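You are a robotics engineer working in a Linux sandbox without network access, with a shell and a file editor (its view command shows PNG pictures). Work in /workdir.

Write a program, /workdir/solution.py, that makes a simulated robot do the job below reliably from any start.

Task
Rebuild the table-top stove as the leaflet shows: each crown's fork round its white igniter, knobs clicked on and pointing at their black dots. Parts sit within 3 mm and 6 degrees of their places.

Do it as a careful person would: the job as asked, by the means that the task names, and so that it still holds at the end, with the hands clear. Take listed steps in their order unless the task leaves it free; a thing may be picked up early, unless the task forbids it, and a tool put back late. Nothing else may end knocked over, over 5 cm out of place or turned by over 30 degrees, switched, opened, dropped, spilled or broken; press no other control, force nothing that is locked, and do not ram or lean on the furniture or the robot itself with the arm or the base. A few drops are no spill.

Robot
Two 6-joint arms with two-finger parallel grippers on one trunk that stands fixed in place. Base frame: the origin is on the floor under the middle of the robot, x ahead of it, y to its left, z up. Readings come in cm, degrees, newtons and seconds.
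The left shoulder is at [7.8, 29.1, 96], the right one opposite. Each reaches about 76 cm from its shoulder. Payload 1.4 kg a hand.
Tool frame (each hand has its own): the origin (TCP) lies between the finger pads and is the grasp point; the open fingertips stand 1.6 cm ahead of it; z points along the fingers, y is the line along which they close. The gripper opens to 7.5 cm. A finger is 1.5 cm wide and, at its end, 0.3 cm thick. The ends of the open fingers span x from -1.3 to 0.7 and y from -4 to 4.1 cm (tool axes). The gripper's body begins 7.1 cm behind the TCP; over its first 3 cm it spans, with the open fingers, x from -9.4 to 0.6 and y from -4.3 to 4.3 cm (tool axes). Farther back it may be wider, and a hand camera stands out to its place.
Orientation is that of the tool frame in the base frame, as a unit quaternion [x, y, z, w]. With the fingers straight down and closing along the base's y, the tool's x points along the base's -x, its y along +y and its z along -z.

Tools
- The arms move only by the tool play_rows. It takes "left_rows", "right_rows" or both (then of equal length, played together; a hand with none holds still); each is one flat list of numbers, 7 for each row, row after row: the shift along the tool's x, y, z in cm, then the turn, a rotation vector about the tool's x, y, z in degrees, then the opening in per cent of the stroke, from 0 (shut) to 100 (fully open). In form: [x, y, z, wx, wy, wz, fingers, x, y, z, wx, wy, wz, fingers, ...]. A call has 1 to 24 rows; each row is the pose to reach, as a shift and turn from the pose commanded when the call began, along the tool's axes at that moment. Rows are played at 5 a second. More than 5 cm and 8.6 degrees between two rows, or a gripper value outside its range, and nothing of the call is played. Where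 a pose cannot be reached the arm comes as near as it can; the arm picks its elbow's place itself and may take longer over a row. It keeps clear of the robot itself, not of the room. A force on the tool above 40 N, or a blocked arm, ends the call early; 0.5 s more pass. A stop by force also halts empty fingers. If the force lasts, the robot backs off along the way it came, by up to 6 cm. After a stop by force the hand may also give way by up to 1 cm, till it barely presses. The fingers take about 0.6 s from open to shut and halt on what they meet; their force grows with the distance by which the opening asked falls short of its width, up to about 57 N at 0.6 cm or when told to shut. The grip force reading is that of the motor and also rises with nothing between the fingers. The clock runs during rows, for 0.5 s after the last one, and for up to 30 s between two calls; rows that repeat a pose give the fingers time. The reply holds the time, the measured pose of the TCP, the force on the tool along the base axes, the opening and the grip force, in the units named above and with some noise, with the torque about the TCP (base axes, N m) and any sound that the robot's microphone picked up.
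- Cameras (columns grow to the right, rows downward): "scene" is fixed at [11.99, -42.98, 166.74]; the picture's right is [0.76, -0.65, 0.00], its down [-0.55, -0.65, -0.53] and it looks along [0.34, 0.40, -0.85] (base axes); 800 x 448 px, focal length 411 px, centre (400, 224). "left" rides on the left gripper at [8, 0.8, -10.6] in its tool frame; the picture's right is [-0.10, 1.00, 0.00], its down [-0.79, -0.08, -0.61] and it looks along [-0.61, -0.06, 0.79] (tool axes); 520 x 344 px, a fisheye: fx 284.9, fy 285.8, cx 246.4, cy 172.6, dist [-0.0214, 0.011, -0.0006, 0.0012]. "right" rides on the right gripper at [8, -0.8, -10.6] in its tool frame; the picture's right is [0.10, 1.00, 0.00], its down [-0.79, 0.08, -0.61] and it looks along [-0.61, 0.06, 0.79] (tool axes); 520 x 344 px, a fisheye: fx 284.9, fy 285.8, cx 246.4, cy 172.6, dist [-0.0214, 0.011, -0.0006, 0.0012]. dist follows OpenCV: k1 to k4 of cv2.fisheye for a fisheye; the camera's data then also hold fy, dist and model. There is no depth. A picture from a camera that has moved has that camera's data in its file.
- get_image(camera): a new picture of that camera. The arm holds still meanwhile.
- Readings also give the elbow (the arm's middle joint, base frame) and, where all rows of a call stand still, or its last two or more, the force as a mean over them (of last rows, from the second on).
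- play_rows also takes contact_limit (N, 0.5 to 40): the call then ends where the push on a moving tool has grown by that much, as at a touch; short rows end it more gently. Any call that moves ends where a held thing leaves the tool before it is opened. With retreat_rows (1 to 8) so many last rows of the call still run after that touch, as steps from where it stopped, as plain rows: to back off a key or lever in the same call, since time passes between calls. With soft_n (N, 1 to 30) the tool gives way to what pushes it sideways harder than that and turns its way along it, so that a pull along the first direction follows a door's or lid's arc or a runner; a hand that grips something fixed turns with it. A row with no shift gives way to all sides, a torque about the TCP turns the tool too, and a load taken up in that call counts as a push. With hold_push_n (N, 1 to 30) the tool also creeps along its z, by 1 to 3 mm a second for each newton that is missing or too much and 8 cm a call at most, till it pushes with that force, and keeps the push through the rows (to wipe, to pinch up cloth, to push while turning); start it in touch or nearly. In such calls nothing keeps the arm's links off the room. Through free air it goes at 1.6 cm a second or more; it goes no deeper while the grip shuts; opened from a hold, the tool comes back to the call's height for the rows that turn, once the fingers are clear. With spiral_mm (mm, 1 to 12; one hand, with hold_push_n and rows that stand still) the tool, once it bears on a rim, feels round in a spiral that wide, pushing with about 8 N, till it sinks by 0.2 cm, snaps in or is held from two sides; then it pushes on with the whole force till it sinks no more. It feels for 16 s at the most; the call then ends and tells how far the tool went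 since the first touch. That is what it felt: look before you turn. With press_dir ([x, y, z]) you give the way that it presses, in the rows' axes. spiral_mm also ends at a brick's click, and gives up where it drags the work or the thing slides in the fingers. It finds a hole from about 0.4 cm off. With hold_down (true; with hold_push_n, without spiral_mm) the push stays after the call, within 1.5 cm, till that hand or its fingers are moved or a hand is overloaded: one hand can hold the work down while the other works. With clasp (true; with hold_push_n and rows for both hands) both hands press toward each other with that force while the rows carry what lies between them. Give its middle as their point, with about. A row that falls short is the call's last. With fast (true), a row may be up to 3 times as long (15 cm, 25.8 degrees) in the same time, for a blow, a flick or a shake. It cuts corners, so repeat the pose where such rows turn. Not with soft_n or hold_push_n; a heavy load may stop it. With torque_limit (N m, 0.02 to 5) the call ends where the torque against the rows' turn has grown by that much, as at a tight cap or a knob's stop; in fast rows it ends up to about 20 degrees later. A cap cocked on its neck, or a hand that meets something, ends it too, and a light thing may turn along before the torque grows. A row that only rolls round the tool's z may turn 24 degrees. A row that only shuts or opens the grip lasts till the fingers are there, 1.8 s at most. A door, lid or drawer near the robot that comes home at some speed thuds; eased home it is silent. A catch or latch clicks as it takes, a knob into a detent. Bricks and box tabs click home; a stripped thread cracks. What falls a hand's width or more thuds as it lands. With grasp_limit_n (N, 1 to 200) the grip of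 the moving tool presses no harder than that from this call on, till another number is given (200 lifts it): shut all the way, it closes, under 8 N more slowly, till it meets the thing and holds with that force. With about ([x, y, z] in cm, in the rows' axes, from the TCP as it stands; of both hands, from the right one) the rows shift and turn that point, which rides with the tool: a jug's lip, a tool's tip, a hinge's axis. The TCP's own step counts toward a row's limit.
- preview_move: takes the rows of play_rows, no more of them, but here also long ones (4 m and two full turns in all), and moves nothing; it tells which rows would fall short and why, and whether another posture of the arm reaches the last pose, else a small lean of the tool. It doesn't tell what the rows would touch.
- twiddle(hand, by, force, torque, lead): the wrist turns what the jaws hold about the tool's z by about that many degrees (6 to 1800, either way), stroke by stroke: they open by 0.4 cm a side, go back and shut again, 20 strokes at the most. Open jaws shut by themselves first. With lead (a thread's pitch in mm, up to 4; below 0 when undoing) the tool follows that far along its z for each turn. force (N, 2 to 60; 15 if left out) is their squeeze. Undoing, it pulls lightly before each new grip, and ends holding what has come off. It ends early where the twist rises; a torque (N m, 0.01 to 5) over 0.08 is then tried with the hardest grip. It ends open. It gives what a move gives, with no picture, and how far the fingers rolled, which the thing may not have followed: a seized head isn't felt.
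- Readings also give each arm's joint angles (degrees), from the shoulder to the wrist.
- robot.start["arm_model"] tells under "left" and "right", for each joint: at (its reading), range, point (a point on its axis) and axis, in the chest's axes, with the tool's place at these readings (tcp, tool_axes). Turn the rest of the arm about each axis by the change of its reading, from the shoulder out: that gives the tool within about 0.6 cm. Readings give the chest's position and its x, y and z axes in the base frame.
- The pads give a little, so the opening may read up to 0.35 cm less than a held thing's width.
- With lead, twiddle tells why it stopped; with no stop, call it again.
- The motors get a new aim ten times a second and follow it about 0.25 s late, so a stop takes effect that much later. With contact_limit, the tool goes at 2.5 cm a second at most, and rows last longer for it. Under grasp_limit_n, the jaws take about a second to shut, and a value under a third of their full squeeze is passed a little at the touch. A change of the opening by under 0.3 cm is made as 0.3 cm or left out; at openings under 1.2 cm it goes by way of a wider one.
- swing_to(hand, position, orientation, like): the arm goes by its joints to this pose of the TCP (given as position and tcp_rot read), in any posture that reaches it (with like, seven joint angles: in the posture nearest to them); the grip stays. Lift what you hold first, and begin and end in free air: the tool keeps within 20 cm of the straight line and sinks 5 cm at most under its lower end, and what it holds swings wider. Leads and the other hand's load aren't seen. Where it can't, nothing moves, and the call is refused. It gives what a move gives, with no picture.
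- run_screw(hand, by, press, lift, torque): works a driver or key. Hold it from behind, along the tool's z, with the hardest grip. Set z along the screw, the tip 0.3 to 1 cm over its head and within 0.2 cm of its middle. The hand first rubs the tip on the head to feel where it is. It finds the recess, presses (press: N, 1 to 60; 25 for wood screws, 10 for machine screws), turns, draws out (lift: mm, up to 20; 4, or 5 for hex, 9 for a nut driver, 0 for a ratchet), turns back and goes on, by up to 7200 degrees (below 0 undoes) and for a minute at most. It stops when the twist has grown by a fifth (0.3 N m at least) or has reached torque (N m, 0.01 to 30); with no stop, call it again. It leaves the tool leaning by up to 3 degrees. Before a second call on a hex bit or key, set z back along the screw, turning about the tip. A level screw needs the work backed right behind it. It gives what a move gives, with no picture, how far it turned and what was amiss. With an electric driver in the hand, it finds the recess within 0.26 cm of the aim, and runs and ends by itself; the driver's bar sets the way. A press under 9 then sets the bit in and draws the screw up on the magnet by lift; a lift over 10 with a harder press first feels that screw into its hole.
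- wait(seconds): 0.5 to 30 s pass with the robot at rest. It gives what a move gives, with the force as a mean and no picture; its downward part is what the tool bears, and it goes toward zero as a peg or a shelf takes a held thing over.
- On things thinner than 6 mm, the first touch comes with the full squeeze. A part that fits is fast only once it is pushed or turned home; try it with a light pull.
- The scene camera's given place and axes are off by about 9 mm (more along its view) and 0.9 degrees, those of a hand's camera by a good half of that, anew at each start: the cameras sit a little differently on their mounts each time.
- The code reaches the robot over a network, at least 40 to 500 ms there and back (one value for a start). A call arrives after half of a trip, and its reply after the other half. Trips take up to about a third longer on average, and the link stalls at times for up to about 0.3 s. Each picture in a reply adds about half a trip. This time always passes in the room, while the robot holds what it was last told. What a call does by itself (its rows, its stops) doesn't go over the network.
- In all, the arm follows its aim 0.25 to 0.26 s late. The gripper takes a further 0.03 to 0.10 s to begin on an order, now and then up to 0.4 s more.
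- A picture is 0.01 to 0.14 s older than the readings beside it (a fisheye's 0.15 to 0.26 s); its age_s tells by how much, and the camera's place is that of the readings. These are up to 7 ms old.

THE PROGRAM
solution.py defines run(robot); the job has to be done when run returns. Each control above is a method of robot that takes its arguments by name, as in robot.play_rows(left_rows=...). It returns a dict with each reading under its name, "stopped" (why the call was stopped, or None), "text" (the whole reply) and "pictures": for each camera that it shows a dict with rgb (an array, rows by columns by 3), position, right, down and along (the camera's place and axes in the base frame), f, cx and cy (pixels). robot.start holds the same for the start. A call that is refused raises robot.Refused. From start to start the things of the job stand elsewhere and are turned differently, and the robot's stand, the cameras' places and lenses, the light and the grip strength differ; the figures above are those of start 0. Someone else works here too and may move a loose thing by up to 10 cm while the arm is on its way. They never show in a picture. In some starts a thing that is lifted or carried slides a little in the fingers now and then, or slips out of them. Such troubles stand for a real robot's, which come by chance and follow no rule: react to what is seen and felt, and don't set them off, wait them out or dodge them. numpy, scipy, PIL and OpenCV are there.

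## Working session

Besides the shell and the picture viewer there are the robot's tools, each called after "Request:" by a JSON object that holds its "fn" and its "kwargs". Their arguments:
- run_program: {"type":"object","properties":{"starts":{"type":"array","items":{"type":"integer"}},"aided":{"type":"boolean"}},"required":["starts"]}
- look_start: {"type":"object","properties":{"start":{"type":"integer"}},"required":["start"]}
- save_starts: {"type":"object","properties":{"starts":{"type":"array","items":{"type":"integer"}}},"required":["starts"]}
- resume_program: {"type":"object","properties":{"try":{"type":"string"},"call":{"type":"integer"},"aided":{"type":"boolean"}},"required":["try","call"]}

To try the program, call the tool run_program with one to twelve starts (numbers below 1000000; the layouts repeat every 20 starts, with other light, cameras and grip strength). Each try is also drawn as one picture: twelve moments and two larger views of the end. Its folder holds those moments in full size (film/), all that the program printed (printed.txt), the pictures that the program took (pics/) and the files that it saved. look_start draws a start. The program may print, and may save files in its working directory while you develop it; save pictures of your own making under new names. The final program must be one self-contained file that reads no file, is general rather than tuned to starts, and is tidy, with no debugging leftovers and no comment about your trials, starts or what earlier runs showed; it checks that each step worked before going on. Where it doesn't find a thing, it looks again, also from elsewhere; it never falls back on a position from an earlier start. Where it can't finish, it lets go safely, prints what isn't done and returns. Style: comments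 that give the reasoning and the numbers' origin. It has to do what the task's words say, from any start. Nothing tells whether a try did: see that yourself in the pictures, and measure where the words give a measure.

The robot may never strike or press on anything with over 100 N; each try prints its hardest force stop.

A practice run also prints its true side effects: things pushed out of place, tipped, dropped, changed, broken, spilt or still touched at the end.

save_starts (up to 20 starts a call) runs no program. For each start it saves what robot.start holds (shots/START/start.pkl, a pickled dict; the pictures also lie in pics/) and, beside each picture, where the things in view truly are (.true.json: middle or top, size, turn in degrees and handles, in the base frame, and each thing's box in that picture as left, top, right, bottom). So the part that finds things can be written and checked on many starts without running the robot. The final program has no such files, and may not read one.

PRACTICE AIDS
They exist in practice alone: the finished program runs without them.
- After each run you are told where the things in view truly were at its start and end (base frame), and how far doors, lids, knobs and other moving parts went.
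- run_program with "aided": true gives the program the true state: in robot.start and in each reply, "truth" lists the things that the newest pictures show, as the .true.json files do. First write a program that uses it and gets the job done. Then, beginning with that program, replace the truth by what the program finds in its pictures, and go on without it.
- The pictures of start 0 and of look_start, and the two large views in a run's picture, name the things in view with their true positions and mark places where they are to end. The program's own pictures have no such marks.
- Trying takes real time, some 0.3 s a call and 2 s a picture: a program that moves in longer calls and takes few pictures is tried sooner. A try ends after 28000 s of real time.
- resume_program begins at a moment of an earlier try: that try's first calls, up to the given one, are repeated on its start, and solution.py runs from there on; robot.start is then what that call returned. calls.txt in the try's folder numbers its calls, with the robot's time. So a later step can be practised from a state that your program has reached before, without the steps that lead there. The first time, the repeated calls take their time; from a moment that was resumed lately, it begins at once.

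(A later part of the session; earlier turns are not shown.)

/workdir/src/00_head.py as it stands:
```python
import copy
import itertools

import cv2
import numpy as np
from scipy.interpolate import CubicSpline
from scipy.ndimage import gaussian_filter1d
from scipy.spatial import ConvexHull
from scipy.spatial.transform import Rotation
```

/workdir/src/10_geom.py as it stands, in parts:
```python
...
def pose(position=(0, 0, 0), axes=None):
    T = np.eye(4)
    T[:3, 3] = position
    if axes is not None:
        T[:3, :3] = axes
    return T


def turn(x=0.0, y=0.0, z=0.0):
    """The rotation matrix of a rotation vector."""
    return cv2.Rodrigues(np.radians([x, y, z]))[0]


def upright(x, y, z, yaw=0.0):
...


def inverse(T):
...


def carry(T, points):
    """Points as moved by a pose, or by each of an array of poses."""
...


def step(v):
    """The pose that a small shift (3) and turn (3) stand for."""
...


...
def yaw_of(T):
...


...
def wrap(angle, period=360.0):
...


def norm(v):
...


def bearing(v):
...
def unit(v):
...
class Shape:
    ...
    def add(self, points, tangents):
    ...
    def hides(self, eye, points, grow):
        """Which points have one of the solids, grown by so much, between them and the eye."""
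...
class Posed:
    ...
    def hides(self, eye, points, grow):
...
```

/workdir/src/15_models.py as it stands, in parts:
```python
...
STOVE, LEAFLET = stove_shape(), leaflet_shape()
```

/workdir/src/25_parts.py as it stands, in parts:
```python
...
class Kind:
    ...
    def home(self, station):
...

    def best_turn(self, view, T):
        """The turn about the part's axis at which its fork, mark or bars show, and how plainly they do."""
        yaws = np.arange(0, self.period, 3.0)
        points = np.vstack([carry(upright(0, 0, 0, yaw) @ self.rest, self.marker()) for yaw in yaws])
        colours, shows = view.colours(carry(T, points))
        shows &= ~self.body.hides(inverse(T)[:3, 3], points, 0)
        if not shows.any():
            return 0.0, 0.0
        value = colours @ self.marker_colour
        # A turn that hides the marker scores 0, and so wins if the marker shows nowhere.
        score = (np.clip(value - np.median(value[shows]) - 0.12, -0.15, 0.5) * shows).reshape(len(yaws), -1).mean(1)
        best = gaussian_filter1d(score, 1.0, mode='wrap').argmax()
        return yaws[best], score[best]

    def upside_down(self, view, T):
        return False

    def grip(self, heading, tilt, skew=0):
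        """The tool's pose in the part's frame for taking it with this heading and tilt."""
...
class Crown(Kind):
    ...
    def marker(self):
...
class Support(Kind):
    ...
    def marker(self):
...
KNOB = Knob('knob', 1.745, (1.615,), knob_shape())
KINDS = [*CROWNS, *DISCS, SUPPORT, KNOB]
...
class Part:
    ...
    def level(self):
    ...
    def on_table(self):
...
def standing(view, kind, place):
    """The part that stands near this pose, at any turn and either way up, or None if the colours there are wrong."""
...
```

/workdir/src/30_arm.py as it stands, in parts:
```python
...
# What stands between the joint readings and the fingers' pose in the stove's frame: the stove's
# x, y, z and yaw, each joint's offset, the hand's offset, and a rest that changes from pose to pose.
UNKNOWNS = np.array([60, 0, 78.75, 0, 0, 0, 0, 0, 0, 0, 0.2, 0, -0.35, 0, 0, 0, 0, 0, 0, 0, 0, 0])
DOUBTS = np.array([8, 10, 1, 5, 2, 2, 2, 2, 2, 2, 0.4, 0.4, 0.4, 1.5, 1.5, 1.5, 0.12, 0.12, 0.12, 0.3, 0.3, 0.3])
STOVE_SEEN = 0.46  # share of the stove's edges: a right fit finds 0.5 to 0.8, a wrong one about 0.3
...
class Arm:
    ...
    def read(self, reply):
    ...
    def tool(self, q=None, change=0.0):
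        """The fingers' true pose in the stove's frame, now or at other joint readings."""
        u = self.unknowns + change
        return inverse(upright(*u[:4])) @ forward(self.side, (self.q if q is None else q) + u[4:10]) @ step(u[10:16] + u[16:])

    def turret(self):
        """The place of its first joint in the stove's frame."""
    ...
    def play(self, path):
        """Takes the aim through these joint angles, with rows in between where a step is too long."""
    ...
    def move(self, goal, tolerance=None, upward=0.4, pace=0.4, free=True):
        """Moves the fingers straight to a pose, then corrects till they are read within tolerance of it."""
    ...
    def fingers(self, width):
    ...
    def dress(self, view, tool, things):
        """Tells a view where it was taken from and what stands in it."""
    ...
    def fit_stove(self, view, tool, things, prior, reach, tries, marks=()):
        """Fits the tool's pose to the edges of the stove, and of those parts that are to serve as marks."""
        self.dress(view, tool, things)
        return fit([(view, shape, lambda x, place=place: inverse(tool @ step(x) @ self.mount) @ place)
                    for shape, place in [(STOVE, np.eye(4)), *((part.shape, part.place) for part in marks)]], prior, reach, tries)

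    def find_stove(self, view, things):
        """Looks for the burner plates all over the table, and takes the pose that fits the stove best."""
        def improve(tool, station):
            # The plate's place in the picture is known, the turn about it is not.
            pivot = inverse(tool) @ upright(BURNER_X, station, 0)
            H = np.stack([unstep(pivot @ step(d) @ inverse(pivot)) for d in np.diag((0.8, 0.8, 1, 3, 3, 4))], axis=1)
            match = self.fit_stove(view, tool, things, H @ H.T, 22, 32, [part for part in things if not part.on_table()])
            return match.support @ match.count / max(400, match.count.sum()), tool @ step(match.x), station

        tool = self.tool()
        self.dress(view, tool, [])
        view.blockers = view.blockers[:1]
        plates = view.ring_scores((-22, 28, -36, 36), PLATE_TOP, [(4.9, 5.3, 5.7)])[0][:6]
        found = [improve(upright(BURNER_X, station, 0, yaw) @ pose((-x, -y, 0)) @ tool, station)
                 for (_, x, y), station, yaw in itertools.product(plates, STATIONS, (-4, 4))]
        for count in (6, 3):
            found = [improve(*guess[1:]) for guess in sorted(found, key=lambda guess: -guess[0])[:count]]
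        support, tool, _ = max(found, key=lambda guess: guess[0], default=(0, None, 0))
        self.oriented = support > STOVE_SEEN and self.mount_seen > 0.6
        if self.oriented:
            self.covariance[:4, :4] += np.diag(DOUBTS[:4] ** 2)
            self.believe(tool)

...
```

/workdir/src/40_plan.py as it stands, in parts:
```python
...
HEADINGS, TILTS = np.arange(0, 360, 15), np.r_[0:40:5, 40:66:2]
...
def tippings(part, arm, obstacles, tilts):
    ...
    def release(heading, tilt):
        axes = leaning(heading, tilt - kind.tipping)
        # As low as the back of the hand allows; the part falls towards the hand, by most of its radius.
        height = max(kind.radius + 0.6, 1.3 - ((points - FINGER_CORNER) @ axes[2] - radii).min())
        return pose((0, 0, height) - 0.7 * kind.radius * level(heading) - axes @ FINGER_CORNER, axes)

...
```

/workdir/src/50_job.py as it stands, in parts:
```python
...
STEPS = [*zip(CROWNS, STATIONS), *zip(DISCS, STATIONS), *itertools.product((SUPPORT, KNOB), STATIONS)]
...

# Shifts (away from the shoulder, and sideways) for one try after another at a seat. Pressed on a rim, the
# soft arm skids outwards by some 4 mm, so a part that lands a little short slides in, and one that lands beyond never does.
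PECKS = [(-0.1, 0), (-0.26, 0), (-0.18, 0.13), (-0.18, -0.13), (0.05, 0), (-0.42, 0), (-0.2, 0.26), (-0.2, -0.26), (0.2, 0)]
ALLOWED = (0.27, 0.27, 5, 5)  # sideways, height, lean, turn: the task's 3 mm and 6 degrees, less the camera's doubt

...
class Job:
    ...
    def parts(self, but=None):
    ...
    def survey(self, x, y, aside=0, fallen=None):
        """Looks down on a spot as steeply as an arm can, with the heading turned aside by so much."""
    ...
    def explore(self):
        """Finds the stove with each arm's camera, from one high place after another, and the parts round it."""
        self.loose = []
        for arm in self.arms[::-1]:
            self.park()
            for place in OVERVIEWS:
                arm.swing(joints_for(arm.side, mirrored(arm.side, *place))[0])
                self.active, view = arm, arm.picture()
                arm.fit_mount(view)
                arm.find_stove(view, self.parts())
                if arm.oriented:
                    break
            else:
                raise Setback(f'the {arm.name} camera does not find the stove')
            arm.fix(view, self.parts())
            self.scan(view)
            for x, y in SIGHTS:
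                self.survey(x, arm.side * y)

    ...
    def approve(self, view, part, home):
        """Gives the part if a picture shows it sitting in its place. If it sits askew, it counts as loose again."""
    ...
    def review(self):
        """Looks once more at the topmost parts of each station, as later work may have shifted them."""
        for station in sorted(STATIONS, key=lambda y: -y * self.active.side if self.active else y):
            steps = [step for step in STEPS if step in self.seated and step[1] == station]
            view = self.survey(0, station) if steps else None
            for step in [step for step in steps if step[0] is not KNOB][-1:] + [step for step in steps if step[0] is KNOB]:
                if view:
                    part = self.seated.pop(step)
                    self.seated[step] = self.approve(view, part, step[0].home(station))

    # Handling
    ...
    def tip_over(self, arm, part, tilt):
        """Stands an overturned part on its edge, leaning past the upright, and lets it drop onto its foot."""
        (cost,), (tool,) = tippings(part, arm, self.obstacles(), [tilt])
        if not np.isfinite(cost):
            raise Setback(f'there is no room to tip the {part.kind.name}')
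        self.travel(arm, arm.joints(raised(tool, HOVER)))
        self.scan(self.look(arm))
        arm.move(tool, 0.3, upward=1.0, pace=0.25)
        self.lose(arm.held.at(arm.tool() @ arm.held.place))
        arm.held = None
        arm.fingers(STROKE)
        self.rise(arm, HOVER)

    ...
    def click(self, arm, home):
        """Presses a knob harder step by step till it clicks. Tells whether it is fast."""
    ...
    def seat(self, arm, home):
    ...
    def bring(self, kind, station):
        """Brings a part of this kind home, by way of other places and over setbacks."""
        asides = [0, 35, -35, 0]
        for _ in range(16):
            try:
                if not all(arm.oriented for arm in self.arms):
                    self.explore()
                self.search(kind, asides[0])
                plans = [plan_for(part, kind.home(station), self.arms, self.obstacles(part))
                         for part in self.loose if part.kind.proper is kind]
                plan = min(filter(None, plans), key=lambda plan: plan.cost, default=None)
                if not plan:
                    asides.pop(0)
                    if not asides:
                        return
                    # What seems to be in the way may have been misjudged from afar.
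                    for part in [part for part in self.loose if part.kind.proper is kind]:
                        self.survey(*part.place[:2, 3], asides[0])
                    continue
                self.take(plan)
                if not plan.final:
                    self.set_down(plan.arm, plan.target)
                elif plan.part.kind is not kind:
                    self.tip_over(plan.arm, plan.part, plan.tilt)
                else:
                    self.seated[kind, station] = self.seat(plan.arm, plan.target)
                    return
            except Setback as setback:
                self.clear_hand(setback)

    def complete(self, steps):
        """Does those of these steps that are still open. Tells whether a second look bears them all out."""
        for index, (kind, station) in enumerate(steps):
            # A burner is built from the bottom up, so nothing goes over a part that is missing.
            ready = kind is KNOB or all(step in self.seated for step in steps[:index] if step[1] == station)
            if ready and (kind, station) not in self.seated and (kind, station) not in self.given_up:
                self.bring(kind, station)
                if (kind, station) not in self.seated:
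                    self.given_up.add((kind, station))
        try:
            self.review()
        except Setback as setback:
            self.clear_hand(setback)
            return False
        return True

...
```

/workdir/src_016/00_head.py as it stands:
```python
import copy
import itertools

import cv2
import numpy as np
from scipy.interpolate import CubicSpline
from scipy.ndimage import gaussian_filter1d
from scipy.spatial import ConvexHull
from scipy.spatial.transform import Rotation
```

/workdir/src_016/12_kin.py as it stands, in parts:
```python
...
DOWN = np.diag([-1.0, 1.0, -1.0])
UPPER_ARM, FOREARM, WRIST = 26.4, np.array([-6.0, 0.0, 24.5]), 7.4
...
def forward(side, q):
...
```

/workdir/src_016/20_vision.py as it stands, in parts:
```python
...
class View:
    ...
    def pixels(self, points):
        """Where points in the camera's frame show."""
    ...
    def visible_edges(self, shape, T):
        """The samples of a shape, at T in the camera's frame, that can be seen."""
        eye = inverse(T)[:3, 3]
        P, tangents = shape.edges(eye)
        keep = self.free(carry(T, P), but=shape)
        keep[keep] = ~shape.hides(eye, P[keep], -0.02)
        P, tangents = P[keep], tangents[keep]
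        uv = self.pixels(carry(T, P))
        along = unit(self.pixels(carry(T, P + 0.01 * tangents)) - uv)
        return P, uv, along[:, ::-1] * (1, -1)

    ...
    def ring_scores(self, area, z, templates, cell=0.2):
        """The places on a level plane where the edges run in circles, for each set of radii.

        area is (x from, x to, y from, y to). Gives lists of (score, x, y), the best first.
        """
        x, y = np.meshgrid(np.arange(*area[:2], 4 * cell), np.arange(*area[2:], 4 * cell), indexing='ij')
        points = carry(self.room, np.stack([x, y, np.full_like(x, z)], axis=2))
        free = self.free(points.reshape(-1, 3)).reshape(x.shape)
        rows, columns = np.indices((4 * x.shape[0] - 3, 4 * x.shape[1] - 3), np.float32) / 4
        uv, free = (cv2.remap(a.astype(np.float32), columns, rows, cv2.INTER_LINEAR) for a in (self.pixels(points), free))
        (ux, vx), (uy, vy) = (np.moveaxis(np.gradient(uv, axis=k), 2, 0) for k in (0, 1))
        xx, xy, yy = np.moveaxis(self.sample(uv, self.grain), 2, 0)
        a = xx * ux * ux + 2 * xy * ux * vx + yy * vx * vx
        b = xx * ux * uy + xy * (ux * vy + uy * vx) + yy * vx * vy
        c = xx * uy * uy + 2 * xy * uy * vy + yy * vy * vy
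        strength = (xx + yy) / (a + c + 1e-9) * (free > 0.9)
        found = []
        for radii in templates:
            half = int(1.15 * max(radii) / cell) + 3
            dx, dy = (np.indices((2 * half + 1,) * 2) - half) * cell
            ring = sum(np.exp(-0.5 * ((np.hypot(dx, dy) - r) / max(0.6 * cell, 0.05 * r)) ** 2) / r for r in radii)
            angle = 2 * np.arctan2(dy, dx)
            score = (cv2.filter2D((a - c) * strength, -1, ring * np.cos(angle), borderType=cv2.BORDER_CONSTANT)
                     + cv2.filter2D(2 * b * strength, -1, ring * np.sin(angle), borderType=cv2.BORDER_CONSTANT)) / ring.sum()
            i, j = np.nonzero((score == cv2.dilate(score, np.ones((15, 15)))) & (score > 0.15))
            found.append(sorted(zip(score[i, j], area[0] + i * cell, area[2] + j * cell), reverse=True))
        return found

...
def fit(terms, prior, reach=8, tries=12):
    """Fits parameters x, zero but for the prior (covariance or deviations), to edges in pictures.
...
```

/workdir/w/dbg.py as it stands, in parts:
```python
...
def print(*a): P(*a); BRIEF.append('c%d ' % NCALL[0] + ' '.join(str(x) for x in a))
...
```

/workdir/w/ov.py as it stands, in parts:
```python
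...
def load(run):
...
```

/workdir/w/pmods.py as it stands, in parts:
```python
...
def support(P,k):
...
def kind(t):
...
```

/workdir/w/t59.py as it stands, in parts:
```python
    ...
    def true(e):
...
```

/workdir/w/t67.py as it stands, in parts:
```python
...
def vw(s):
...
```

```bash
cd /workdir && python - <<'EOF'
p='src/25_parts.py'; s=open(p).read()
s=s.replace("""        shows &= ~self.body.hides(inverse(T)[:3, 3], points, 0)
        if not shows.any():""","""        eye = inverse(T)[:3, 3]
        shows &= ~self.body.hides(eye, points + self.fork * unit(points - eye), 0)  # nor does a fork show against its crown
        if not shows.any():""")
s=s.replace("""        points = np.vstack([carry(upright(0, 0, 0, yaw) @ self.rest, self.marker()) for yaw in yaws])""","""        points = np.vstack([carry(upright(0, 0, 0, yaw), self.marker()) for yaw in yaws])""")
s=s.replace('''    def upside_down(self, view, T):
        """Its slots lie''','''    def best_turn(self, view, T):
        if self.proper is self:
            return super().best_turn(view, T)
        # Overturned, it mostly shows its fork against its own wall, so the edges have to tell instead of the colour.
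        matches = {yaw: fit([(view, self.shape, lambda x: T @ upright(0, 0, 0, yaw) @ step(x))], (0.1, 0.1, 0.05, 0.1, 0.1, 4), 5, 6)
                   for yaw in range(0, 360, 10)}
        yaw = max(matches, key=lambda yaw: matches[yaw].support @ matches[yaw].count)
        return yaw + matches[yaw].x[5], matches[yaw].support[0]

    def upside_down(self, view, T):
        """Its slots lie''')
open(p,'w').write(s)
EOF
cd w && cat > t72.py <<'EOF'
from t67 import *
R=pickle.load(open('crowns4.pkl','rb')); el=lambda r:np.degrees(np.arcsin(unit(r['eye'])[2]))
X=[]
for r in R:
    v=vw(r); kind=KINDS[r['k']]; st=standing(v,kind,upright(*r['place'][:2,3],-4.75))
    r['new']=st and (st.kind is not kind,yaw_of(st.place),st.turn_seen,st.support)
U=[r for r in R if not r['flipped']]; rel=lambda r:wrap(r['yaw']+180-bearing(r['eye']))
for key in ('st','new'):
    err=lambda r:wrap(r[key][1]-r['yaw']) if r[key] else 99
    print(key,'seen&right',sum(bool(r[key] and r[key][2] and abs(err(r))<10) for r in U),'unseen in view',[(round(el(r)),round(rel(r)),round(err(r))) for r in U if r[key] and not r[key][2] and abs(rel(r))<115],'none',sum(not r[key] for r in U))
    print('  seen but wrong',[(r['run'][2:],r['n'],round(el(r)),round(rel(r)),round(err(r))) for r in U if r[key] and r[key][2] and abs(err(r))>10])
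print([(r['n'],r['new'][0],round(r['new'][1]),round(r['new'][3],2).item()) for r in R if r['flipped'] and r['new']])
EOF
python t72.py
```

```text
st seen&right 205 unseen in view [(61, 58, -51)] none 3
  seen but wrong [('3_start10', 13, 59, -167, 54), ('3_start10', 31, 55, 148, -18), ('3_start13', 13, 59, 172, -59), ('3_start13', 36, 27, 51, -38), ('3_start4', 12, 37, -124, 25), ('3_start4', 23, 47, 165, -43), ('7_start3', 11, 28, -138, 138), ('7_start3', 14, 26, -139, 120), ('7_start6', 29, 26, -160, 150), ('7_start6', 30, 26, -161, 151), ('7_start6', 37, 50, -175, -64)]
new seen&right 206 unseen in view [(61, 58, -51)] none 3
  seen but wrong [('3_start10', 13, 59, -167, 54), ('3_start10', 31, 55, 148, -18), ('3_start13', 13, 59, 172, -59), ('3_start13', 36, 27, 51, -10), ('3_start4', 12, 37, -124, 25), ('3_start4', 23, 47, 165, -43), ('7_start3', 14, 26, -139, 119), ('7_start6', 37, 50, -175, -64)]
[(15, False, 9, 0.63), (16, False, 3, 0.74), (25, True, 71, 0.61), (26, True, 80, 0.54), (31, True, -150, 0.6), (27, True, 57, 0.88), (36, True, 56, 0.78), (37, True, -64, 0.55), (47, True, 56, 0.62), (22, True, 24, 0.8), (22, True, -9, 0.78), (24, True, 24, 0.65), (52, True, -9, 0.67), (53, True, -9, 0.64), (54, True, -9, 0.68), (55, True, -8, 0.68), (56, True, -9, 0.7), (21, True, 28, 0.74), (22, True, 27, 0.74), (23, True, 28, 0.66), (49, False, 54, 0.64), (50, True, 51, 0.63), (51, True, 51, 0.68)]
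```

```bash
cd /workdir/w && python - <<'EOF'
from ov import *
run,L,pics=load('027_start3')
u=[e for e in L['log'] if e['n']==13][-1]['u']; W=inverse(upright(*u[:4]))
def links(side,q):
    T = upright(*turret(side), -side * q[0]); out=[]
    for link, joint in (((2, 0, 0), turn(y=q[1])), ((0, 0, UPPER_ARM), turn(y=q[2])), (FOREARM, turn(y=q[3] - 180)),((0, 0, -WRIST), turn(x=side * (q[4] - 90)) @ turn(z=side * q[5]) @ DOWN)):
        T = T @ pose(link, joint); out.append((W@T)[:3,3])
    return out
for c in L['calls']:
    if 40<=c['call']<=49 or 66<=c['call']<=70: print(c['call'],c['ctx'],c['q'].round(),'tool',c['tool'][:3,3].round(1),'z',c['tool'][:3,2].round(2),'links',*[x.round() for x in links(1,c['q'])[1:]])
EOF
ls ../runs/027_start3/film | head -20; sed -n 42,48p ../runs/027_start3/calls.txt
```

```text
41 ['tip_over'] [ 43.  61.  84.  73. 158. -46.] tool [-16.9  20.2   7.6] z [ 0.47  0.83 -0.3 ] links [-35.  15.  30.] [-22.   2.  14.] [-25.   5.   8.]
44 ['tip_over'] [ 43.  65.  83.  68. 158. -48.] tool [-16.7  19.9   4.4] z [ 0.48  0.82 -0.3 ] links [-35.  14.  29.] [-22.   2.  11.] [-25.   5.   5.]
46 ['clear_hand'] [ 43.  62.  85.  67. 157. -50.] tool [-16.8  20.1   5.6] z [ 0.48  0.82 -0.31] links [-35.  15.  30.] [-22.   2.  12.] [-25.   5.   6.]
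49 ['clear_hand'] [ 39.  24. 134. -25. 119.  27.] tool [-18.3  11.9   2.1] z [ 0.79 -0.02 -0.61] links [-43.  25.  42.] [-32.  15.  21.] [-28.  12.  16.]
66 ['tip_over'] [ 52.  51. 102.  49. 161. -64.] tool [-19.8  16.2   7.6] z [ 0.67  0.68 -0.3 ] links [-40.  15.  34.] [-30.   2.  15.] [-31.   4.   8.]
69 ['tip_over'] [ 52.  58. 101.  43. 160. -65.] tool [-19.8  16.    3.3] z [ 0.68  0.67 -0.3 ] links [-39.  13.  32.] [-30.   2.  11.] [-32.   4.   4.]
70 ['tip_over'] [ 52.  57. 101.  44. 161. -65.] tool [-19.8  16.1   3.4] z [ 0.68  0.67 -0.3 ] links [-39.  13.  32.] [-30.   2.  11.] [-32.   4.   4.]
00_0s.png
01_27s.png
02_54s.png
03_91s.png
04_116s.png
05_148s.png
06_191s.png
07_242s.png
08_301s.png
09_420s.png
10_519s.png
11_629s.png
42 84.9 s wait
43 85.3 s get_image
44 88.3 s play_rows
45 89.8 s play_rows
46 91.5 s play_rows
47 92.7 s swing_to
48 97.2 s play_rows
```

```bash
cd /workdir/w && python -c "
import cv2
im=cv2.imread('../runs/027_start3/film/03_91s.png'); print(im.shape); cv2.imwrite('a.png',cv2.resize(im,None,fx=1.2,fy=1.2,interpolation=cv2.INTER_CUBIC))"
```

```text
(400, 640, 3)
```

View /workdir/w/a.png

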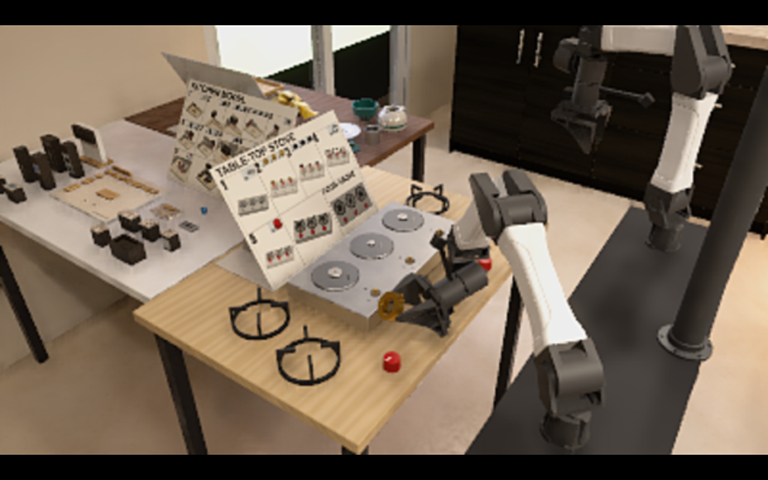

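```bash
cd /workdir && python - <<'EOF'
def sub(p, pairs):
    s=open(p).read()
    for a,b in pairs:
        assert s.count(a)==1,(p,a,s.count(a))
        s=s.replace(a,b)
    open(p,'w').write(s)
sub('src/40_plan.py',[("height = max(kind.radius + 0.6, 1.3 - ((points","height = max(kind.radius + 0.6, 2.0 - ((points")])
sub('src/50_job.py',[("        arm.move(tool, 0.3, upward=1.0, pace=0.25)\n","        arm.move(tool, pace=0.25)\n"),
("""        \"\"\"Finds the stove with each arm's camera, from one high place after another, and the parts round it.\"\"\"
        self.loose = []
""","""        \"\"\"Unless both arms know where the stove is: finds it from one high place after another, and the parts round it.\"\"\"
        if all(arm.oriented for arm in self.arms):
            return
        self.loose = []
"""),
("""                if not all(arm.oriented for arm in self.arms):
                    self.explore()
""","""                self.explore()
"""),
("""        try:
            self.review()
""","""        try:
            self.explore()
            self.review()
""")])
s=open('src/00_head.py').read()
open('src/00_head.py','w').write('''"""Rebuilds the table-top stove in the leaflet's order: crowns, discs, pan supports, knobs.

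The joint readings put the fingers millimetres and degrees off, and the seats leave about 2 mm of
play. So all is measured in the hand cameras' pictures, by fitting models to their edges: the stove
tells where the hand is, and the same picture tells how the part sits in the fingers. Each part is
found, taken, lined up over its seat, pressed in lightly, let go and looked at again. A step that
fails raises a Setback; the hand then gets clear, and the part is looked for and planned anew.
"""
'''+s)
EOF
cat src/*.py > final.py; python -m pyflakes final.py 2>&1 | head; awk 'length>125{print FILENAME":"FNR": "length}' src/*.py; python - <<'EOF'
import ast,re
s=open('/workdir/final.py').read(); t=ast.parse(s)
names=set()
for n in ast.walk(t):
    if isinstance(n,(ast.FunctionDef,ast.ClassDef)): names.add(n.name)
    if isinstance(n,ast.Name) and isinstance(n.ctx,ast.Store): names.add(n.id)
    if isinstance(n,ast.Attribute) and isinstance(n.ctx,ast.Store): names.add(n.attr)
    if isinstance(n,ast.arg): names.add(n.arg)
used=set(n.id for n in ast.walk(t) if isinstance(n,ast.Name) and isinstance(n.ctx,ast.Load))|set(n.attr for n in ast.walk(t) if isinstance(n,ast.Attribute) and isinstance(n.ctx,ast.Load))
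print('unused',names-used)
EOF
```

```text
python3.13: No module named pyflakes
src/10_geom.py:30: 127
src/25_parts.py:102: 133
src/30_arm.py:52: 126
src/30_arm.py:220: 130
src/30_arm.py:275: 126
src/40_plan.py:58: 130
src/40_plan.py:90: 145
src/50_job.py:340: 127
unused {'_', 'run'}
```

```bash
cd /workdir && awk 'length>120{print FILENAME":"FNR": "$0}' src/*.py
```

```text
src/10_geom.py:30:     return np.asarray(points, float) @ np.swapaxes(T[..., :3, :3], -1, -2) + (T[:3, 3] if T.ndim == 2 else T[..., None, :3, 3])
src/20_vision.py:87:         uv, free = (cv2.remap(a.astype(np.float32), columns, rows, cv2.INTER_LINEAR) for a in (self.pixels(points), free))
src/20_vision.py:101:                      + cv2.filter2D(2 * b * strength, -1, ring * np.sin(angle), borderType=cv2.BORDER_CONSTANT)) / ring.sum()
src/25_parts.py:65:         shows &= ~self.body.hides(eye, points + self.fork * unit(points - eye), 0)  # nor does a fork show against its crown
src/25_parts.py:102:         matches = {yaw: fit([(view, self.shape, lambda x: T @ upright(0, 0, 0, yaw) @ step(x))], (0.1, 0.1, 0.05, 0.1, 0.1, 4), 5, 6)
src/25_parts.py:143:         return np.array([share * self.radius * level(a) + (0, 0, 1.1) for a in range(0, 360, 30) for share in (0.3, 0.7)])
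src/30_arm.py:52:         return inverse(upright(*u[:4])) @ forward(self.side, (self.q if q is None else q) + u[4:10]) @ step(u[10:16] + u[16:])
src/30_arm.py:220:                     for shape, place in [(STOVE, np.eye(4)), *((part.shape, part.place) for part in marks)]], prior, reach, tries)
src/30_arm.py:228:             match = self.fit_stove(view, tool, things, H @ H.T, 22, 32, [part for part in things if not part.on_table()])
src/30_arm.py:246:         """Learns the hand's pose from the stove in a picture or, if too little of that shows, from parts on the table."""
src/30_arm.py:275:             match = fit([(view, self.held.shape, lambda x: inverse(self.mount) @ pads @ step(x) @ rest)], prior, reach, tries)
src/40_plan.py:58:         rim = carry(part.place, [r * (part.kind.radius + part.kind.fork) * level(a) for a in range(0, 360, 30) for r in (0.5, 1)])
src/40_plan.py:90:             spots.append((spot, 0.04 * norm(spot[:2, 3] - part.place[:2, 3]) + max(0, wanted - room) + 0.3 * max(0, 1.5 * wanted - edge) ** 1.5))
src/40_plan.py:124:     grips = np.array([[[kind.grip(heading, tilt, skew) for tilt in TILTS] for heading in HEADINGS] for skew in kind.skews])
src/50_job.py:19: # soft arm skids outwards by some 4 mm, so a part that lands a little short slides in, and one that lands beyond never does.
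src/50_job.py:20: PECKS = [(-0.1, 0), (-0.26, 0), (-0.18, 0.13), (-0.18, -0.13), (0.05, 0), (-0.42, 0), (-0.2, 0.26), (-0.2, -0.26), (0.2, 0)]
src/50_job.py:139:         """Unless both arms know where the stove is: finds it from one high place after another, and the parts round it."""
src/50_job.py:215:             for step in [step for step in steps if step[0] is not KNOB][-1:] + [step for step in steps if step[0] is KNOB]:
src/50_job.py:340:             if kind is KNOB and above < kind.entries[0] - 0.3 and (arm.clicked or abs(turned) < 2.5) and self.click(arm, home):
```

```bash
cd /workdir && cat > w/sub.py <<'EOF'
def sub(p, pairs):
    p='/workdir/src/'+p; s=open(p).read()
    for a,b in pairs:
        assert s.count(a)==1,(p,a,s.count(a))
        s=s.replace(a,b)
    open(p,'w').write(s)
EOF
cd w && python - <<'EOF'
from sub import sub
sub('10_geom.py',[("""    return np.asarray(points, float) @ np.swapaxes(T[..., :3, :3], -1, -2) + (T[:3, 3] if T.ndim == 2 else T[..., None, :3, 3])
""","""    shift = T[:3, 3] if T.ndim == 2 else T[..., None, :3, 3]
    return np.asarray(points, float) @ np.swapaxes(T[..., :3, :3], -1, -2) + shift
""")])
sub('20_vision.py',[("""        uv, free = (cv2.remap(a.astype(np.float32), columns, rows, cv2.INTER_LINEAR) for a in (self.pixels(points), free))
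""","""        uv, free = (cv2.remap(coarse.astype(np.float32), columns, rows, cv2.INTER_LINEAR)
                    for coarse in (self.pixels(points), free))
"""),
("""            score = (cv2.filter2D((a - c) * strength, -1, ring * np.cos(angle), borderType=cv2.BORDER_CONSTANT)
                     + cv2.filter2D(2 * b * strength, -1, ring * np.sin(angle), borderType=cv2.BORDER_CONSTANT)) / ring.sum()
""","""            score = sum(cv2.filter2D(part * strength, -1, ring * wave(angle), borderType=cv2.BORDER_CONSTANT)
                        for part, wave in ((a - c, np.cos), (2 * b, np.sin))) / ring.sum()
""")])
sub('25_parts.py',[("""        eye = inverse(T)[:3, 3]
        shows &= ~self.body.hides(eye, points + self.fork * unit(points - eye), 0)  # nor does a fork show against its crown
""","""        # A fork shows neither behind its crown nor right in front of it.
        eye = inverse(T)[:3, 3]
        shows &= ~self.body.hides(eye, points + self.fork * unit(points - eye), 0)
"""),
("""        matches = {yaw: fit([(view, self.shape, lambda x: T @ upright(0, 0, 0, yaw) @ step(x))], (0.1, 0.1, 0.05, 0.1, 0.1, 4), 5, 6)
""","""        prior = (0.1, 0.1, 0.05, 0.1, 0.1, 4)
        matches = {yaw: fit([(view, self.shape, lambda x: T @ upright(0, 0, 0, yaw) @ step(x))], prior, 5, 6)
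"""),
("""        return np.array([share * self.radius * level(a) + (0, 0, 1.1) for a in range(0, 360, 30) for share in (0.3, 0.7)])
""","""        return np.array([share * self.radius * level(a) + (0, 0, 1.1)
                         for a in range(0, 360, 30) for share in (0.3, 0.7)])
""")])
sub('30_arm.py',[("""        u = self.unknowns + change
        return inverse(upright(*u[:4])) @ forward(self.side, (self.q if q is None else q) + u[4:10]) @ step(u[10:16] + u[16:])
""","""        u, q = self.unknowns + change, self.q if q is None else q
        return inverse(upright(*u[:4])) @ forward(self.side, q + u[4:10]) @ step(u[10:16] + u[16:])
"""),
("""        return fit([(view, shape, lambda x, place=place: inverse(tool @ step(x) @ self.mount) @ place)
                    for shape, place in [(STOVE, np.eye(4)), *((part.shape, part.place) for part in marks)]], prior, reach, tries)
""","""        fixed = [(STOVE, np.eye(4)), *((part.shape, part.place) for part in marks)]
        return fit([(view, shape, lambda x, place=place: inverse(tool @ step(x) @ self.mount) @ place)
                    for shape, place in fixed], prior, reach, tries)
"""),
("""            match = self.fit_stove(view, tool, things, H @ H.T, 22, 32, [part for part in things if not part.on_table()])
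""","""            match = self.fit_stove(view, tool, things, H @ H.T, 22, 32, seated)
"""),
("""        tool = self.tool()
        self.dress(view, tool, [])
""","""        tool, seated = self.tool(), [part for part in things if not part.on_table()]
        self.dress(view, tool, [])
"""),
('''        """Learns the hand's pose from the stove in a picture or, if too little of that shows, from parts on the table."""''',
 '''        """Learns the hand's pose from the stove in a picture or, if too little of that shows, from loose parts."""'''),
("""            match = fit([(view, self.held.shape, lambda x: inverse(self.mount) @ pads @ step(x) @ rest)], prior, reach, tries)
""","""            seen = inverse(self.mount) @ pads
            match = fit([(view, self.held.shape, lambda x: seen @ step(x) @ rest)], prior, reach, tries)
"""),
("""# x, y, z and yaw, each joint's offset, the hand's offset, and a rest that changes from pose to pose.
""","""# x, y, z and yaw, each joint's offset, the hand's offset, and a rest that changes from pose to pose.
# For the stove, the figures only say where the search begins: on the table in front of the robot.
""")])
sub('40_plan.py',[("""        rim = carry(part.place, [r * (part.kind.radius + part.kind.fork) * level(a) for a in range(0, 360, 30) for r in (0.5, 1)])
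""","""        radius = part.kind.radius + part.kind.fork
        rim = carry(part.place, [share * radius * level(a) for a in range(0, 360, 30) for share in (0.5, 1)])
"""),
("""            spots.append((spot, 0.04 * norm(spot[:2, 3] - part.place[:2, 3]) + max(0, wanted - room) + 0.3 * max(0, 1.5 * wanted - edge) ** 1.5))
""","""            cramped = max(0, wanted - room) + 0.3 * max(0, 1.5 * wanted - edge) ** 1.5
            spots.append((spot, cramped + 0.04 * norm(spot[:2, 3] - part.place[:2, 3])))
"""),
("""    grips = np.array([[[kind.grip(heading, tilt, skew) for tilt in TILTS] for heading in HEADINGS] for skew in kind.skews])
""","""    grips = np.array([[[kind.grip(heading, tilt, skew) for tilt in TILTS] for heading in HEADINGS]
                      for skew in kind.skews])
""")])
sub('50_job.py',[("""# Shifts (away from the shoulder, and sideways) for one try after another at a seat. Pressed on a rim, the
# soft arm skids outwards by some 4 mm, so a part that lands a little short slides in, and one that lands beyond never does.
PECKS = [(-0.1, 0), (-0.26, 0), (-0.18, 0.13), (-0.18, -0.13), (0.05, 0), (-0.42, 0), (-0.2, 0.26), (-0.2, -0.26), (0.2, 0)]
""","""# Shifts (away from the shoulder, and sideways) for one push after another at a seat. Pressed on a rim, the soft arm
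# skids outwards by some 4 mm, so a part that lands a little short slides in, and one that lands beyond does not.
PECKS = [(-0.1, 0), (-0.26, 0), (-0.18, 0.13), (-0.18, -0.13), (0.05, 0),
         (-0.42, 0), (-0.2, 0.26), (-0.2, -0.26), (0.2, 0)]
"""),
('''        """Unless both arms know where the stove is: finds it from one high place after another, and the parts round it."""''',
 '''        """Finds the stove, from one high place after another, and the parts round it, unless that is all known."""'''),
("""            view = self.survey(0, station) if steps else None
            for step in [step for step in steps if step[0] is not KNOB][-1:] + [step for step in steps if step[0] is KNOB]:
                if view:
                    part = self.seated.pop(step)
                    self.seated[step] = self.approve(view, part, step[0].home(station))
""","""            kinds = [kind for kind, y in STEPS if y == station and (kind, y) in self.seated]
            topmost = [kind for kind in kinds if kind is not KNOB][-1:] + [kind for kind in kinds if kind is KNOB]
            view = self.survey(0, station) if topmost else None
            for kind in topmost if view else ():
                part = self.seated.pop((kind, station))
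                self.seated[kind, station] = self.approve(view, part, kind.home(station))
"""),
("""            steps = [step for step in STEPS if step in self.seated and step[1] == station]
""",""),
("""            if kind is KNOB and above < kind.entries[0] - 0.3 and (arm.clicked or abs(turned) < 2.5) and self.click(arm, home):
""","""            ready = kind is KNOB and above < kind.entries[0] - 0.3 and (arm.clicked or abs(turned) < 2.5)
            if ready and self.click(arm, home):
"""),
])
EOF
cd .. && awk 'length>120{print FILENAME":"FNR": "$0}' src/*.py; grep -n "step\b" src/50_job.py | grep -v "step(" | head -20; ./mk.sh
```

```text
165:            if sum(part.kind.proper is kind for part in self.parts()) < sum(step[0] is kind for step in STEPS):
253:        """Pulls a knob off its spindle, harder step by step, so that the arm springs up no more than it must."""
317:        """Presses a knob harder step by step till it clicks. Tells whether it is fast."""
407:            ready = kind is KNOB or all(step in self.seated for step in steps[:index] if step[1] == station)
```

Request:
{"fn": "run_program", "kwargs": {"starts": [21]}}

```text
start 21: the program ran to its end; ended at 836 s after 495 calls; force stops 0; side effects: none; picture: runs/028_start21/film.png
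truly, at the start (base frame, cm): table-top stove middle [59.4, -7.3, 77.4], turned -89.0 degrees; large burner crown middle [42.5, 4.7, 74.8], turned -159.0 degrees; large burner disc middle [50.6, -34.6, 74.6], turned -106.0 degrees; pan support middle [68.3, 23.4, 76.1], turned 81.0 degrees; small burner crown middle [41.3, -13.0, 74.8], turned -21.0 degrees; small burner disc middle [59.2, -39.7, 74.6], turned -156.0 degrees; pan support middle [78.6, -38.4, 76.1], turned 13.0 degrees; medium burner crown middle [41.9, -4.9, 74.8], turned 89.0 degrees; medium burner disc middle [42.0, -35.7, 74.6], turned -15.0 degrees; pan support middle [47.3, 30.1, 76.1], turned 18.0 degrees; red stove knob middle [42.2, 14.9, 75.2], turned 57.0 degrees; red stove knob middle [41.1, -21.4, 75.2], turned -104.0 degrees; red stove knob middle [39.7, -28.4, 75.2], turned 61.0 degrees
truly, at the end (base frame, cm): table-top stove middle [59.4, -7.3, 77.4], turned -89.0 degrees; large burner crown middle [61.5, 6.8, 80.2], turned -89.0 degrees; large burner disc middle [62.2, 6.8, 81.0], turned -106.0 degrees; pan support middle [62.5, -21.3, 80.9], turned 90.0 degrees; small burner crown middle [61.7, -7.3, 80.2], turned -88.0 degrees; small burner disc middle [62.3, -7.3, 81.0], turned -81.0 degrees; pan support middle [78.6, -38.4, 76.1], turned 13.0 degrees; medium burner crown middle [62.0, -21.2, 80.2], turned -89.0 degrees; medium burner disc middle [62.7, -21.2, 81.0], turned 30.0 degrees; pan support middle [62.0, 6.8, 80.9], turned 1.0 degrees; red stove knob middle [51.8, -7.4, 80.2], turned -91.0 degrees; red stove knob middle [51.5, 6.6, 80.2], turned -88.0 degrees; red stove knob middle [52.0, -21.4, 80.2], turned -89.0 degrees
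c495 Not done: the pan support of the small burner.
calls 495 pics 112 robot time 836.3 real 1080
```

```bash
cd /workdir && grep -n -E 'TAKE pan|Setback|Not done|survey|loose' runs/028_start21/log.txt | cut -c1-150 | sed -n '1,12p;52,110p'
```

```text
3:  loose 5 k(-17,22) ld(-9,-27) sc(-18,-5) lc(-16,12) mc(-18,3)
4:  survey c3 [-19  -6]
6:    loose 6 k(-17,22) ld(-9,-27) sc(-18,-5) lc(-16,12) mc(-18,3) k(-19,-14)
7:  survey c6 [-21 -31]
9:    loose 9 k(-17,22) ld(-9,-27) sc(-18,-5) lc(-16,12) mc(-18,3) k(-19,-14) k(-20,-21) sd(-1,-33) md(-18,-28)
10:  survey c9 [ -8 -35]
12:    loose 10 k(-17,22) ld(-9,-27) sc(-18,-5) lc(-16,12) mc(-18,3) k(-19,-14) k(-20,-21) sd(-1,-32) md(-18,-28) ps(19,-32)
13:  survey c12 [  8 -33]
15:    loose 10 k(-17,22) ld(-9,-27) sc(-18,-5) lc(-16,12) mc(-18,3) k(-19,-14) k(-20,-21) sd(-1,-32) md(-18,-28) ps(19,-31)
17:  loose 11 k(-17,22) ld(-9,-27) sc(-18,-5) lc(-16,12) mc(-18,3) k(-19,-14) k(-20,-21) sd(-1,-32) md(-18,-28) ps(19,-31) ps(-11,38)
18:  survey c19 [-19   6]
20:    loose 12 k(-17,22) ld(-9,-27) sc(-18,-5) lc(-16,12) mc(-18,3) k(-19,-14) k(-20,-21) sd(-1,-32) md(-18,-28) ps(19,-31) ps(-11,38) ps(9,30)
258:    loose 4 k(-17,23) k(-19,-14) k(-20,-21) ps(19,-32)
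260:  survey c384 [0. 0.]
262:    loose 4 k(-17,23) k(-19,-14) k(-20,-21) ps(19,-32)
264:  survey c387 [ 0. 14.]
266:    loose 4 k(-17,23) k(-19,-14) k(-20,-21) ps(19,-32)
271:  loose 4 k(-17,23) k(-19,-14) k(-20,-21) ps(19,-32)
294:  loose 3 k(-17,23) k(-20,-21) ps(19,-32)
318:  loose 2 k(-17,23) ps(19,-32)
340:  survey c484 [ 0. 14.]
342:    loose 1 ps(19,-32)
345:  survey c487 [0. 0.]
347:    loose 1 ps(19,-32)
350:  survey c490 [  0. -14.]
352:    loose 1 ps(19,-32)
355:Not done: the pan support of the small burner.
```

View /workdir/runs/028_start21/film.png

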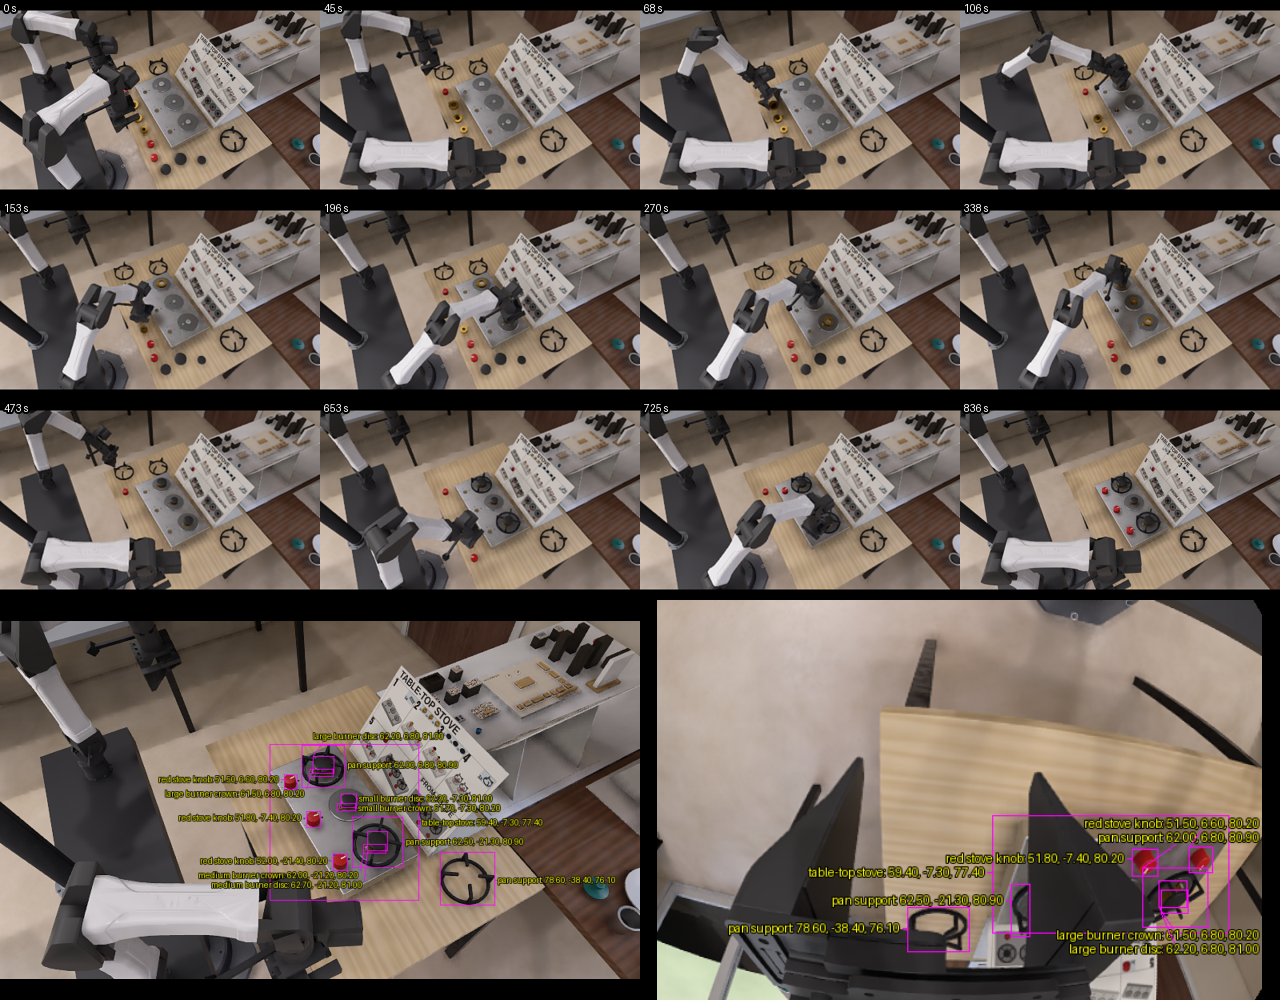

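```bash
cd /workdir && ls shots | head -50 | tr '\n' ' '; ls shots/1 shots/1/pics; ls runs | tr '\n' ' '; grep -l "plan_for" w/*.py; python - <<'EOF'
import json,glob
for s in (1,21):
    for f in sorted(glob.glob('/workdir/shots/%d/pics/*scene.true.json'%s)):
        d=json.load(open(f)); print(s,str(d)[:600])
EOF
```

```text
0 1 10 11 12 13 14 15 16 17 18 19 2 20 21 22 23 24 25 26 27 28 29 3 30 31 32 33 34 35 36 37 38 39 4 5 6 7 8 9 shots/1:
pics
start.pkl

shots/1/pics:
000_left.json
000_left.png
000_left.true.json
000_right.json
000_right.png
000_right.true.json
000_scene.json
000_scene.png
000_scene.true.json
002_start11 003_start0 004_start0 005_start0 006_start1 006_start13 006_start2 006_start4 006_start7 006_start9 007_start0 008_start11 009_start0 009_start11 009_start2 009_start7 010_start3 012_start3 013_start1 013_start10 013_start12 013_start13 013_start14 013_start15 013_start3 013_start4 013_start5 013_start6 013_start8 013_start9 014_start1 014_start12 014_start13 014_start14 014_start15 014_start16 014_start17 014_start18 014_start19 014_start4 014_start6 014_start9 015_start9 016_start1 016_start12 016_start13 016_start14 016_start15 016_start16 016_start17 016_start18 016_start19 016_start4 016_start6 016_start8 017_start8 018_start13 019_start2 019_start7 020_start2 021_start2 022_start18 023_start0 023_start10 023_start11 023_start13 023_start15 023_start17 023_start2 023_start3 023_start4 023_start5 023_start7 023_start9 024_start9 025_start9 026_start9 027_start3 027_start6 028_start21 w/t13.py
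w/t49.py
w/x3.py
w/x6.py
1 {'time_s': 0.0, 'things': [{'name': 'table-top stove', 'centre': [59.4, -7.3, 77.4], 'size': [43.0, 22.0, 6.8], 'yaw': -89.0, 'tilt': 0, 'foot_top_z': [74.0, 80.8], 'box': [304, 159, 458, 303]}, {'name': 'large burner crown', 'centre': [42.5, 4.7, 74.8], 'size': [5.6, 6.8, 1.6], 'yaw': -159.0, 'tilt': 0, 'foot_top_z': [74.0, 75.6], 'box': [425, 275, 453, 305]}, {'name': 'large burner disc', 'centre': [50.6, -34.6, 74.6], 'size': [5.9, 5.9, 1.2], 'yaw': -106.0, 'tilt': 0, 'foot_top_z': [74.0, 75.2]}, {'name': 'pan support', 'centre': [68.2, 23.4, 76.1], 'size': [12.2, 12.2, 4.3], 'yaw': 81.0, '
21 {'time_s': 0.0, 'things': [{'name': 'table-top stove', 'centre': [59.4, -7.3, 77.4], 'size': [43.0, 22.0, 6.8], 'yaw': -89.0, 'tilt': 0, 'foot_top_z': [74.0, 80.8], 'box': [337, 154, 523, 349]}, {'name': 'large burner crown', 'centre': [42.5, 4.7, 74.8], 'size': [5.6, 6.8, 1.6], 'yaw': -159.0, 'tilt': 0, 'foot_top_z': [74.0, 75.6], 'box': [333, 225, 347, 249]}, {'name': 'large burner disc', 'centre': [50.6, -34.6, 74.6], 'size': [5.9, 5.9, 1.2], 'yaw': -106.0, 'tilt': 0, 'foot_top_z': [74.0, 75.2], 'box': [436, 356, 467, 387]}, {'name': 'pan support', 'centre': [68.3, 23.4, 76.1], 'size': [12.
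```

```bash
cd /workdir && cat w/t49.py; grep -h 'TAKE pan' runs/016_start1/log.txt runs/014_start1/log.txt | cut -c1-140; python - <<'EOF'
import json,glob,numpy as np,pickle
for s in range(20):
    P={}
    for k in (s,s+20):
        for f in sorted(glob.glob('/workdir/shots/%d/pics/*.true.json'%k)):
            for t in json.load(open(f))['things']:
                if 'support' in t['name'] or 'table-top' in t['name']: P[t['name'][:3],round(t['centre'][0]/2),round(t['centre'][1]/2)]=t
    st=[t for k,t in P.items() if k[0]=='tab'][0]
    print(s,'stove',st['centre'][:2],[(t['centre'][0],t['centre'][1],int(t['yaw']%90), round(float(np.hypot(t['centre'][0]-6,abs(t['centre'][1])-30)))) for k,t in P.items() if k[0]=='pan' and t['centre'][0]>62])
EOF
```

```text
from t42 import *
import time
run,L,pics=load('016_start8'); e=[e for e in L['log'] if e['n']==61][-1]; eL=[x for x in L['log'] if x['hand']=='left'][-1]
arms=[fake_arm(eL),fake_arm(e)]
parts=things_of(e)
for kind in (DISCS[1],DISCS[2],DISCS[0],CROWNS[0],CROWNS[2]):
  for xy,yaw in (((-12.2,-38.5),0),((-4.7,-24.3),180),((-17,0),90),((15,25),0)):
    p=Part(kind.overturned,upright(*xy,-4.75,yaw)); others=[q for q in parts if not q.overlaps(p)]; ob=Obstacles(others); t=time.time()
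    plan=plan_for(p,kind.home(14),arms,ob)
    if not plan: print(kind.name,xy,None); continue
    (c,),(tool,)=tippings(p,plan.arm,ob,[plan.tilt])
    print(kind.name,xy,'%.1fs'%(time.time()-t),plan.arm.name,'cost %.1f'%plan.cost,'tilt',plan.tilt,'final' if plan.final else plan.target[:2,3],'| tip %.1f'%c,carry(tool,FINGER_CORNER),'head %.0f'%bearing(-tool[:3,0]),plan.arm.solve(tool)[0].round())
TAKE pan support left [-11.31  37.59  -4.74] tilt 35 head -28 cost 6.1 final c259
TAKE pan support left [ 9.55 30.4  -4.84] tilt 52 head -55 cost 16.1 [-12.  30.] c286
TAKE pan support right [-11.7   30.04  -4.75] tilt 40 head 60 cost 5.4 final c307
TAKE pan support right [ 18.56 -31.84  -4.85] tilt 56 head -3 cost 26.3 [  0. -30.] c332
TAKE pan support right [  0.15 -30.26  -4.75] tilt 30 head 0 cost 2.7 final c350
0 stove [60.2, 2.3] [(63.3, 34.8, 67, 58), (72.9, -30.4, 82, 67)]
1 stove [59.4, -7.3] [(68.3, 23.4, 81, 63), (78.6, -38.4, 13, 73)]
2 stove [56.6, 5.3] [(67.1, -28.1, 63, 61)]
3 stove [60.4, -1.8] [(70.6, 28.4, 89, 65), (66.7, -33.6, 35, 61)]
4 stove [55.8, 0.0] [(70.4, 32.9, 7, 64), (72.4, -35.0, 55, 67)]
5 stove [60.8, -8.6] [(71.4, 24.7, 68, 66), (71.7, -40.8, 50, 67)]
6 stove [56.3, -0.7] [(66.4, 32.5, 1, 60), (69.6, -33.0, 37, 64)]
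7 stove [65.3, -3.5] [(67.1, 30.6, 22, 61), (75.8, -33.8, 85, 70)]
8 stove [60.0, -1.0] [(63.3, 31.8, 45, 57), (66.3, -33.0, 20, 60)]
9 stove [66.1, -12.0] [(71.1, 22.5, 77, 66), (72.4, -44.5, 69, 68)]
10 stove [61.2, -11.4] [(72.2, 21.6, 2, 67), (66.0, -44.7, 51, 62)]
11 stove [56.4, -6.1] [(65.8, 27.7, 48, 60), (64.6, -37.0, 88, 59)]
12 stove [65.0, 4.0] [(70.6, 36.0, 52, 65), (70.4, -28.0, 46, 64)]
13 stove [56.1, 9.5] [(65.8, 44.6, 88, 62), (77.7, -27.8, 62, 72)]
14 stove [59.4, 4.9] [(72.6, 36.7, 67, 67), (72.6, -29.8, 11, 67)]
15 stove [60.0, -6.0] [(78.0, 25.3, 11, 72), (64.9, -39.6, 69, 60)]
16 stove [56.5, -8.5] [(62.2, 25.4, 4, 56), (67.2, -40.9, 43, 62)]
17 stove [55.4, 8.1] [(62.7, 41.4, 19, 58), (78.9, -24.4, 40, 73)]
18 stove [59.9, -12.2] [(65.1, 22.0, 61, 60), (74.3, -46.1, 71, 70)]
19 stove [60.0, 2.7] [(73.9, 35.0, 37, 68), (73.5, -30.3, 49, 68)]
```

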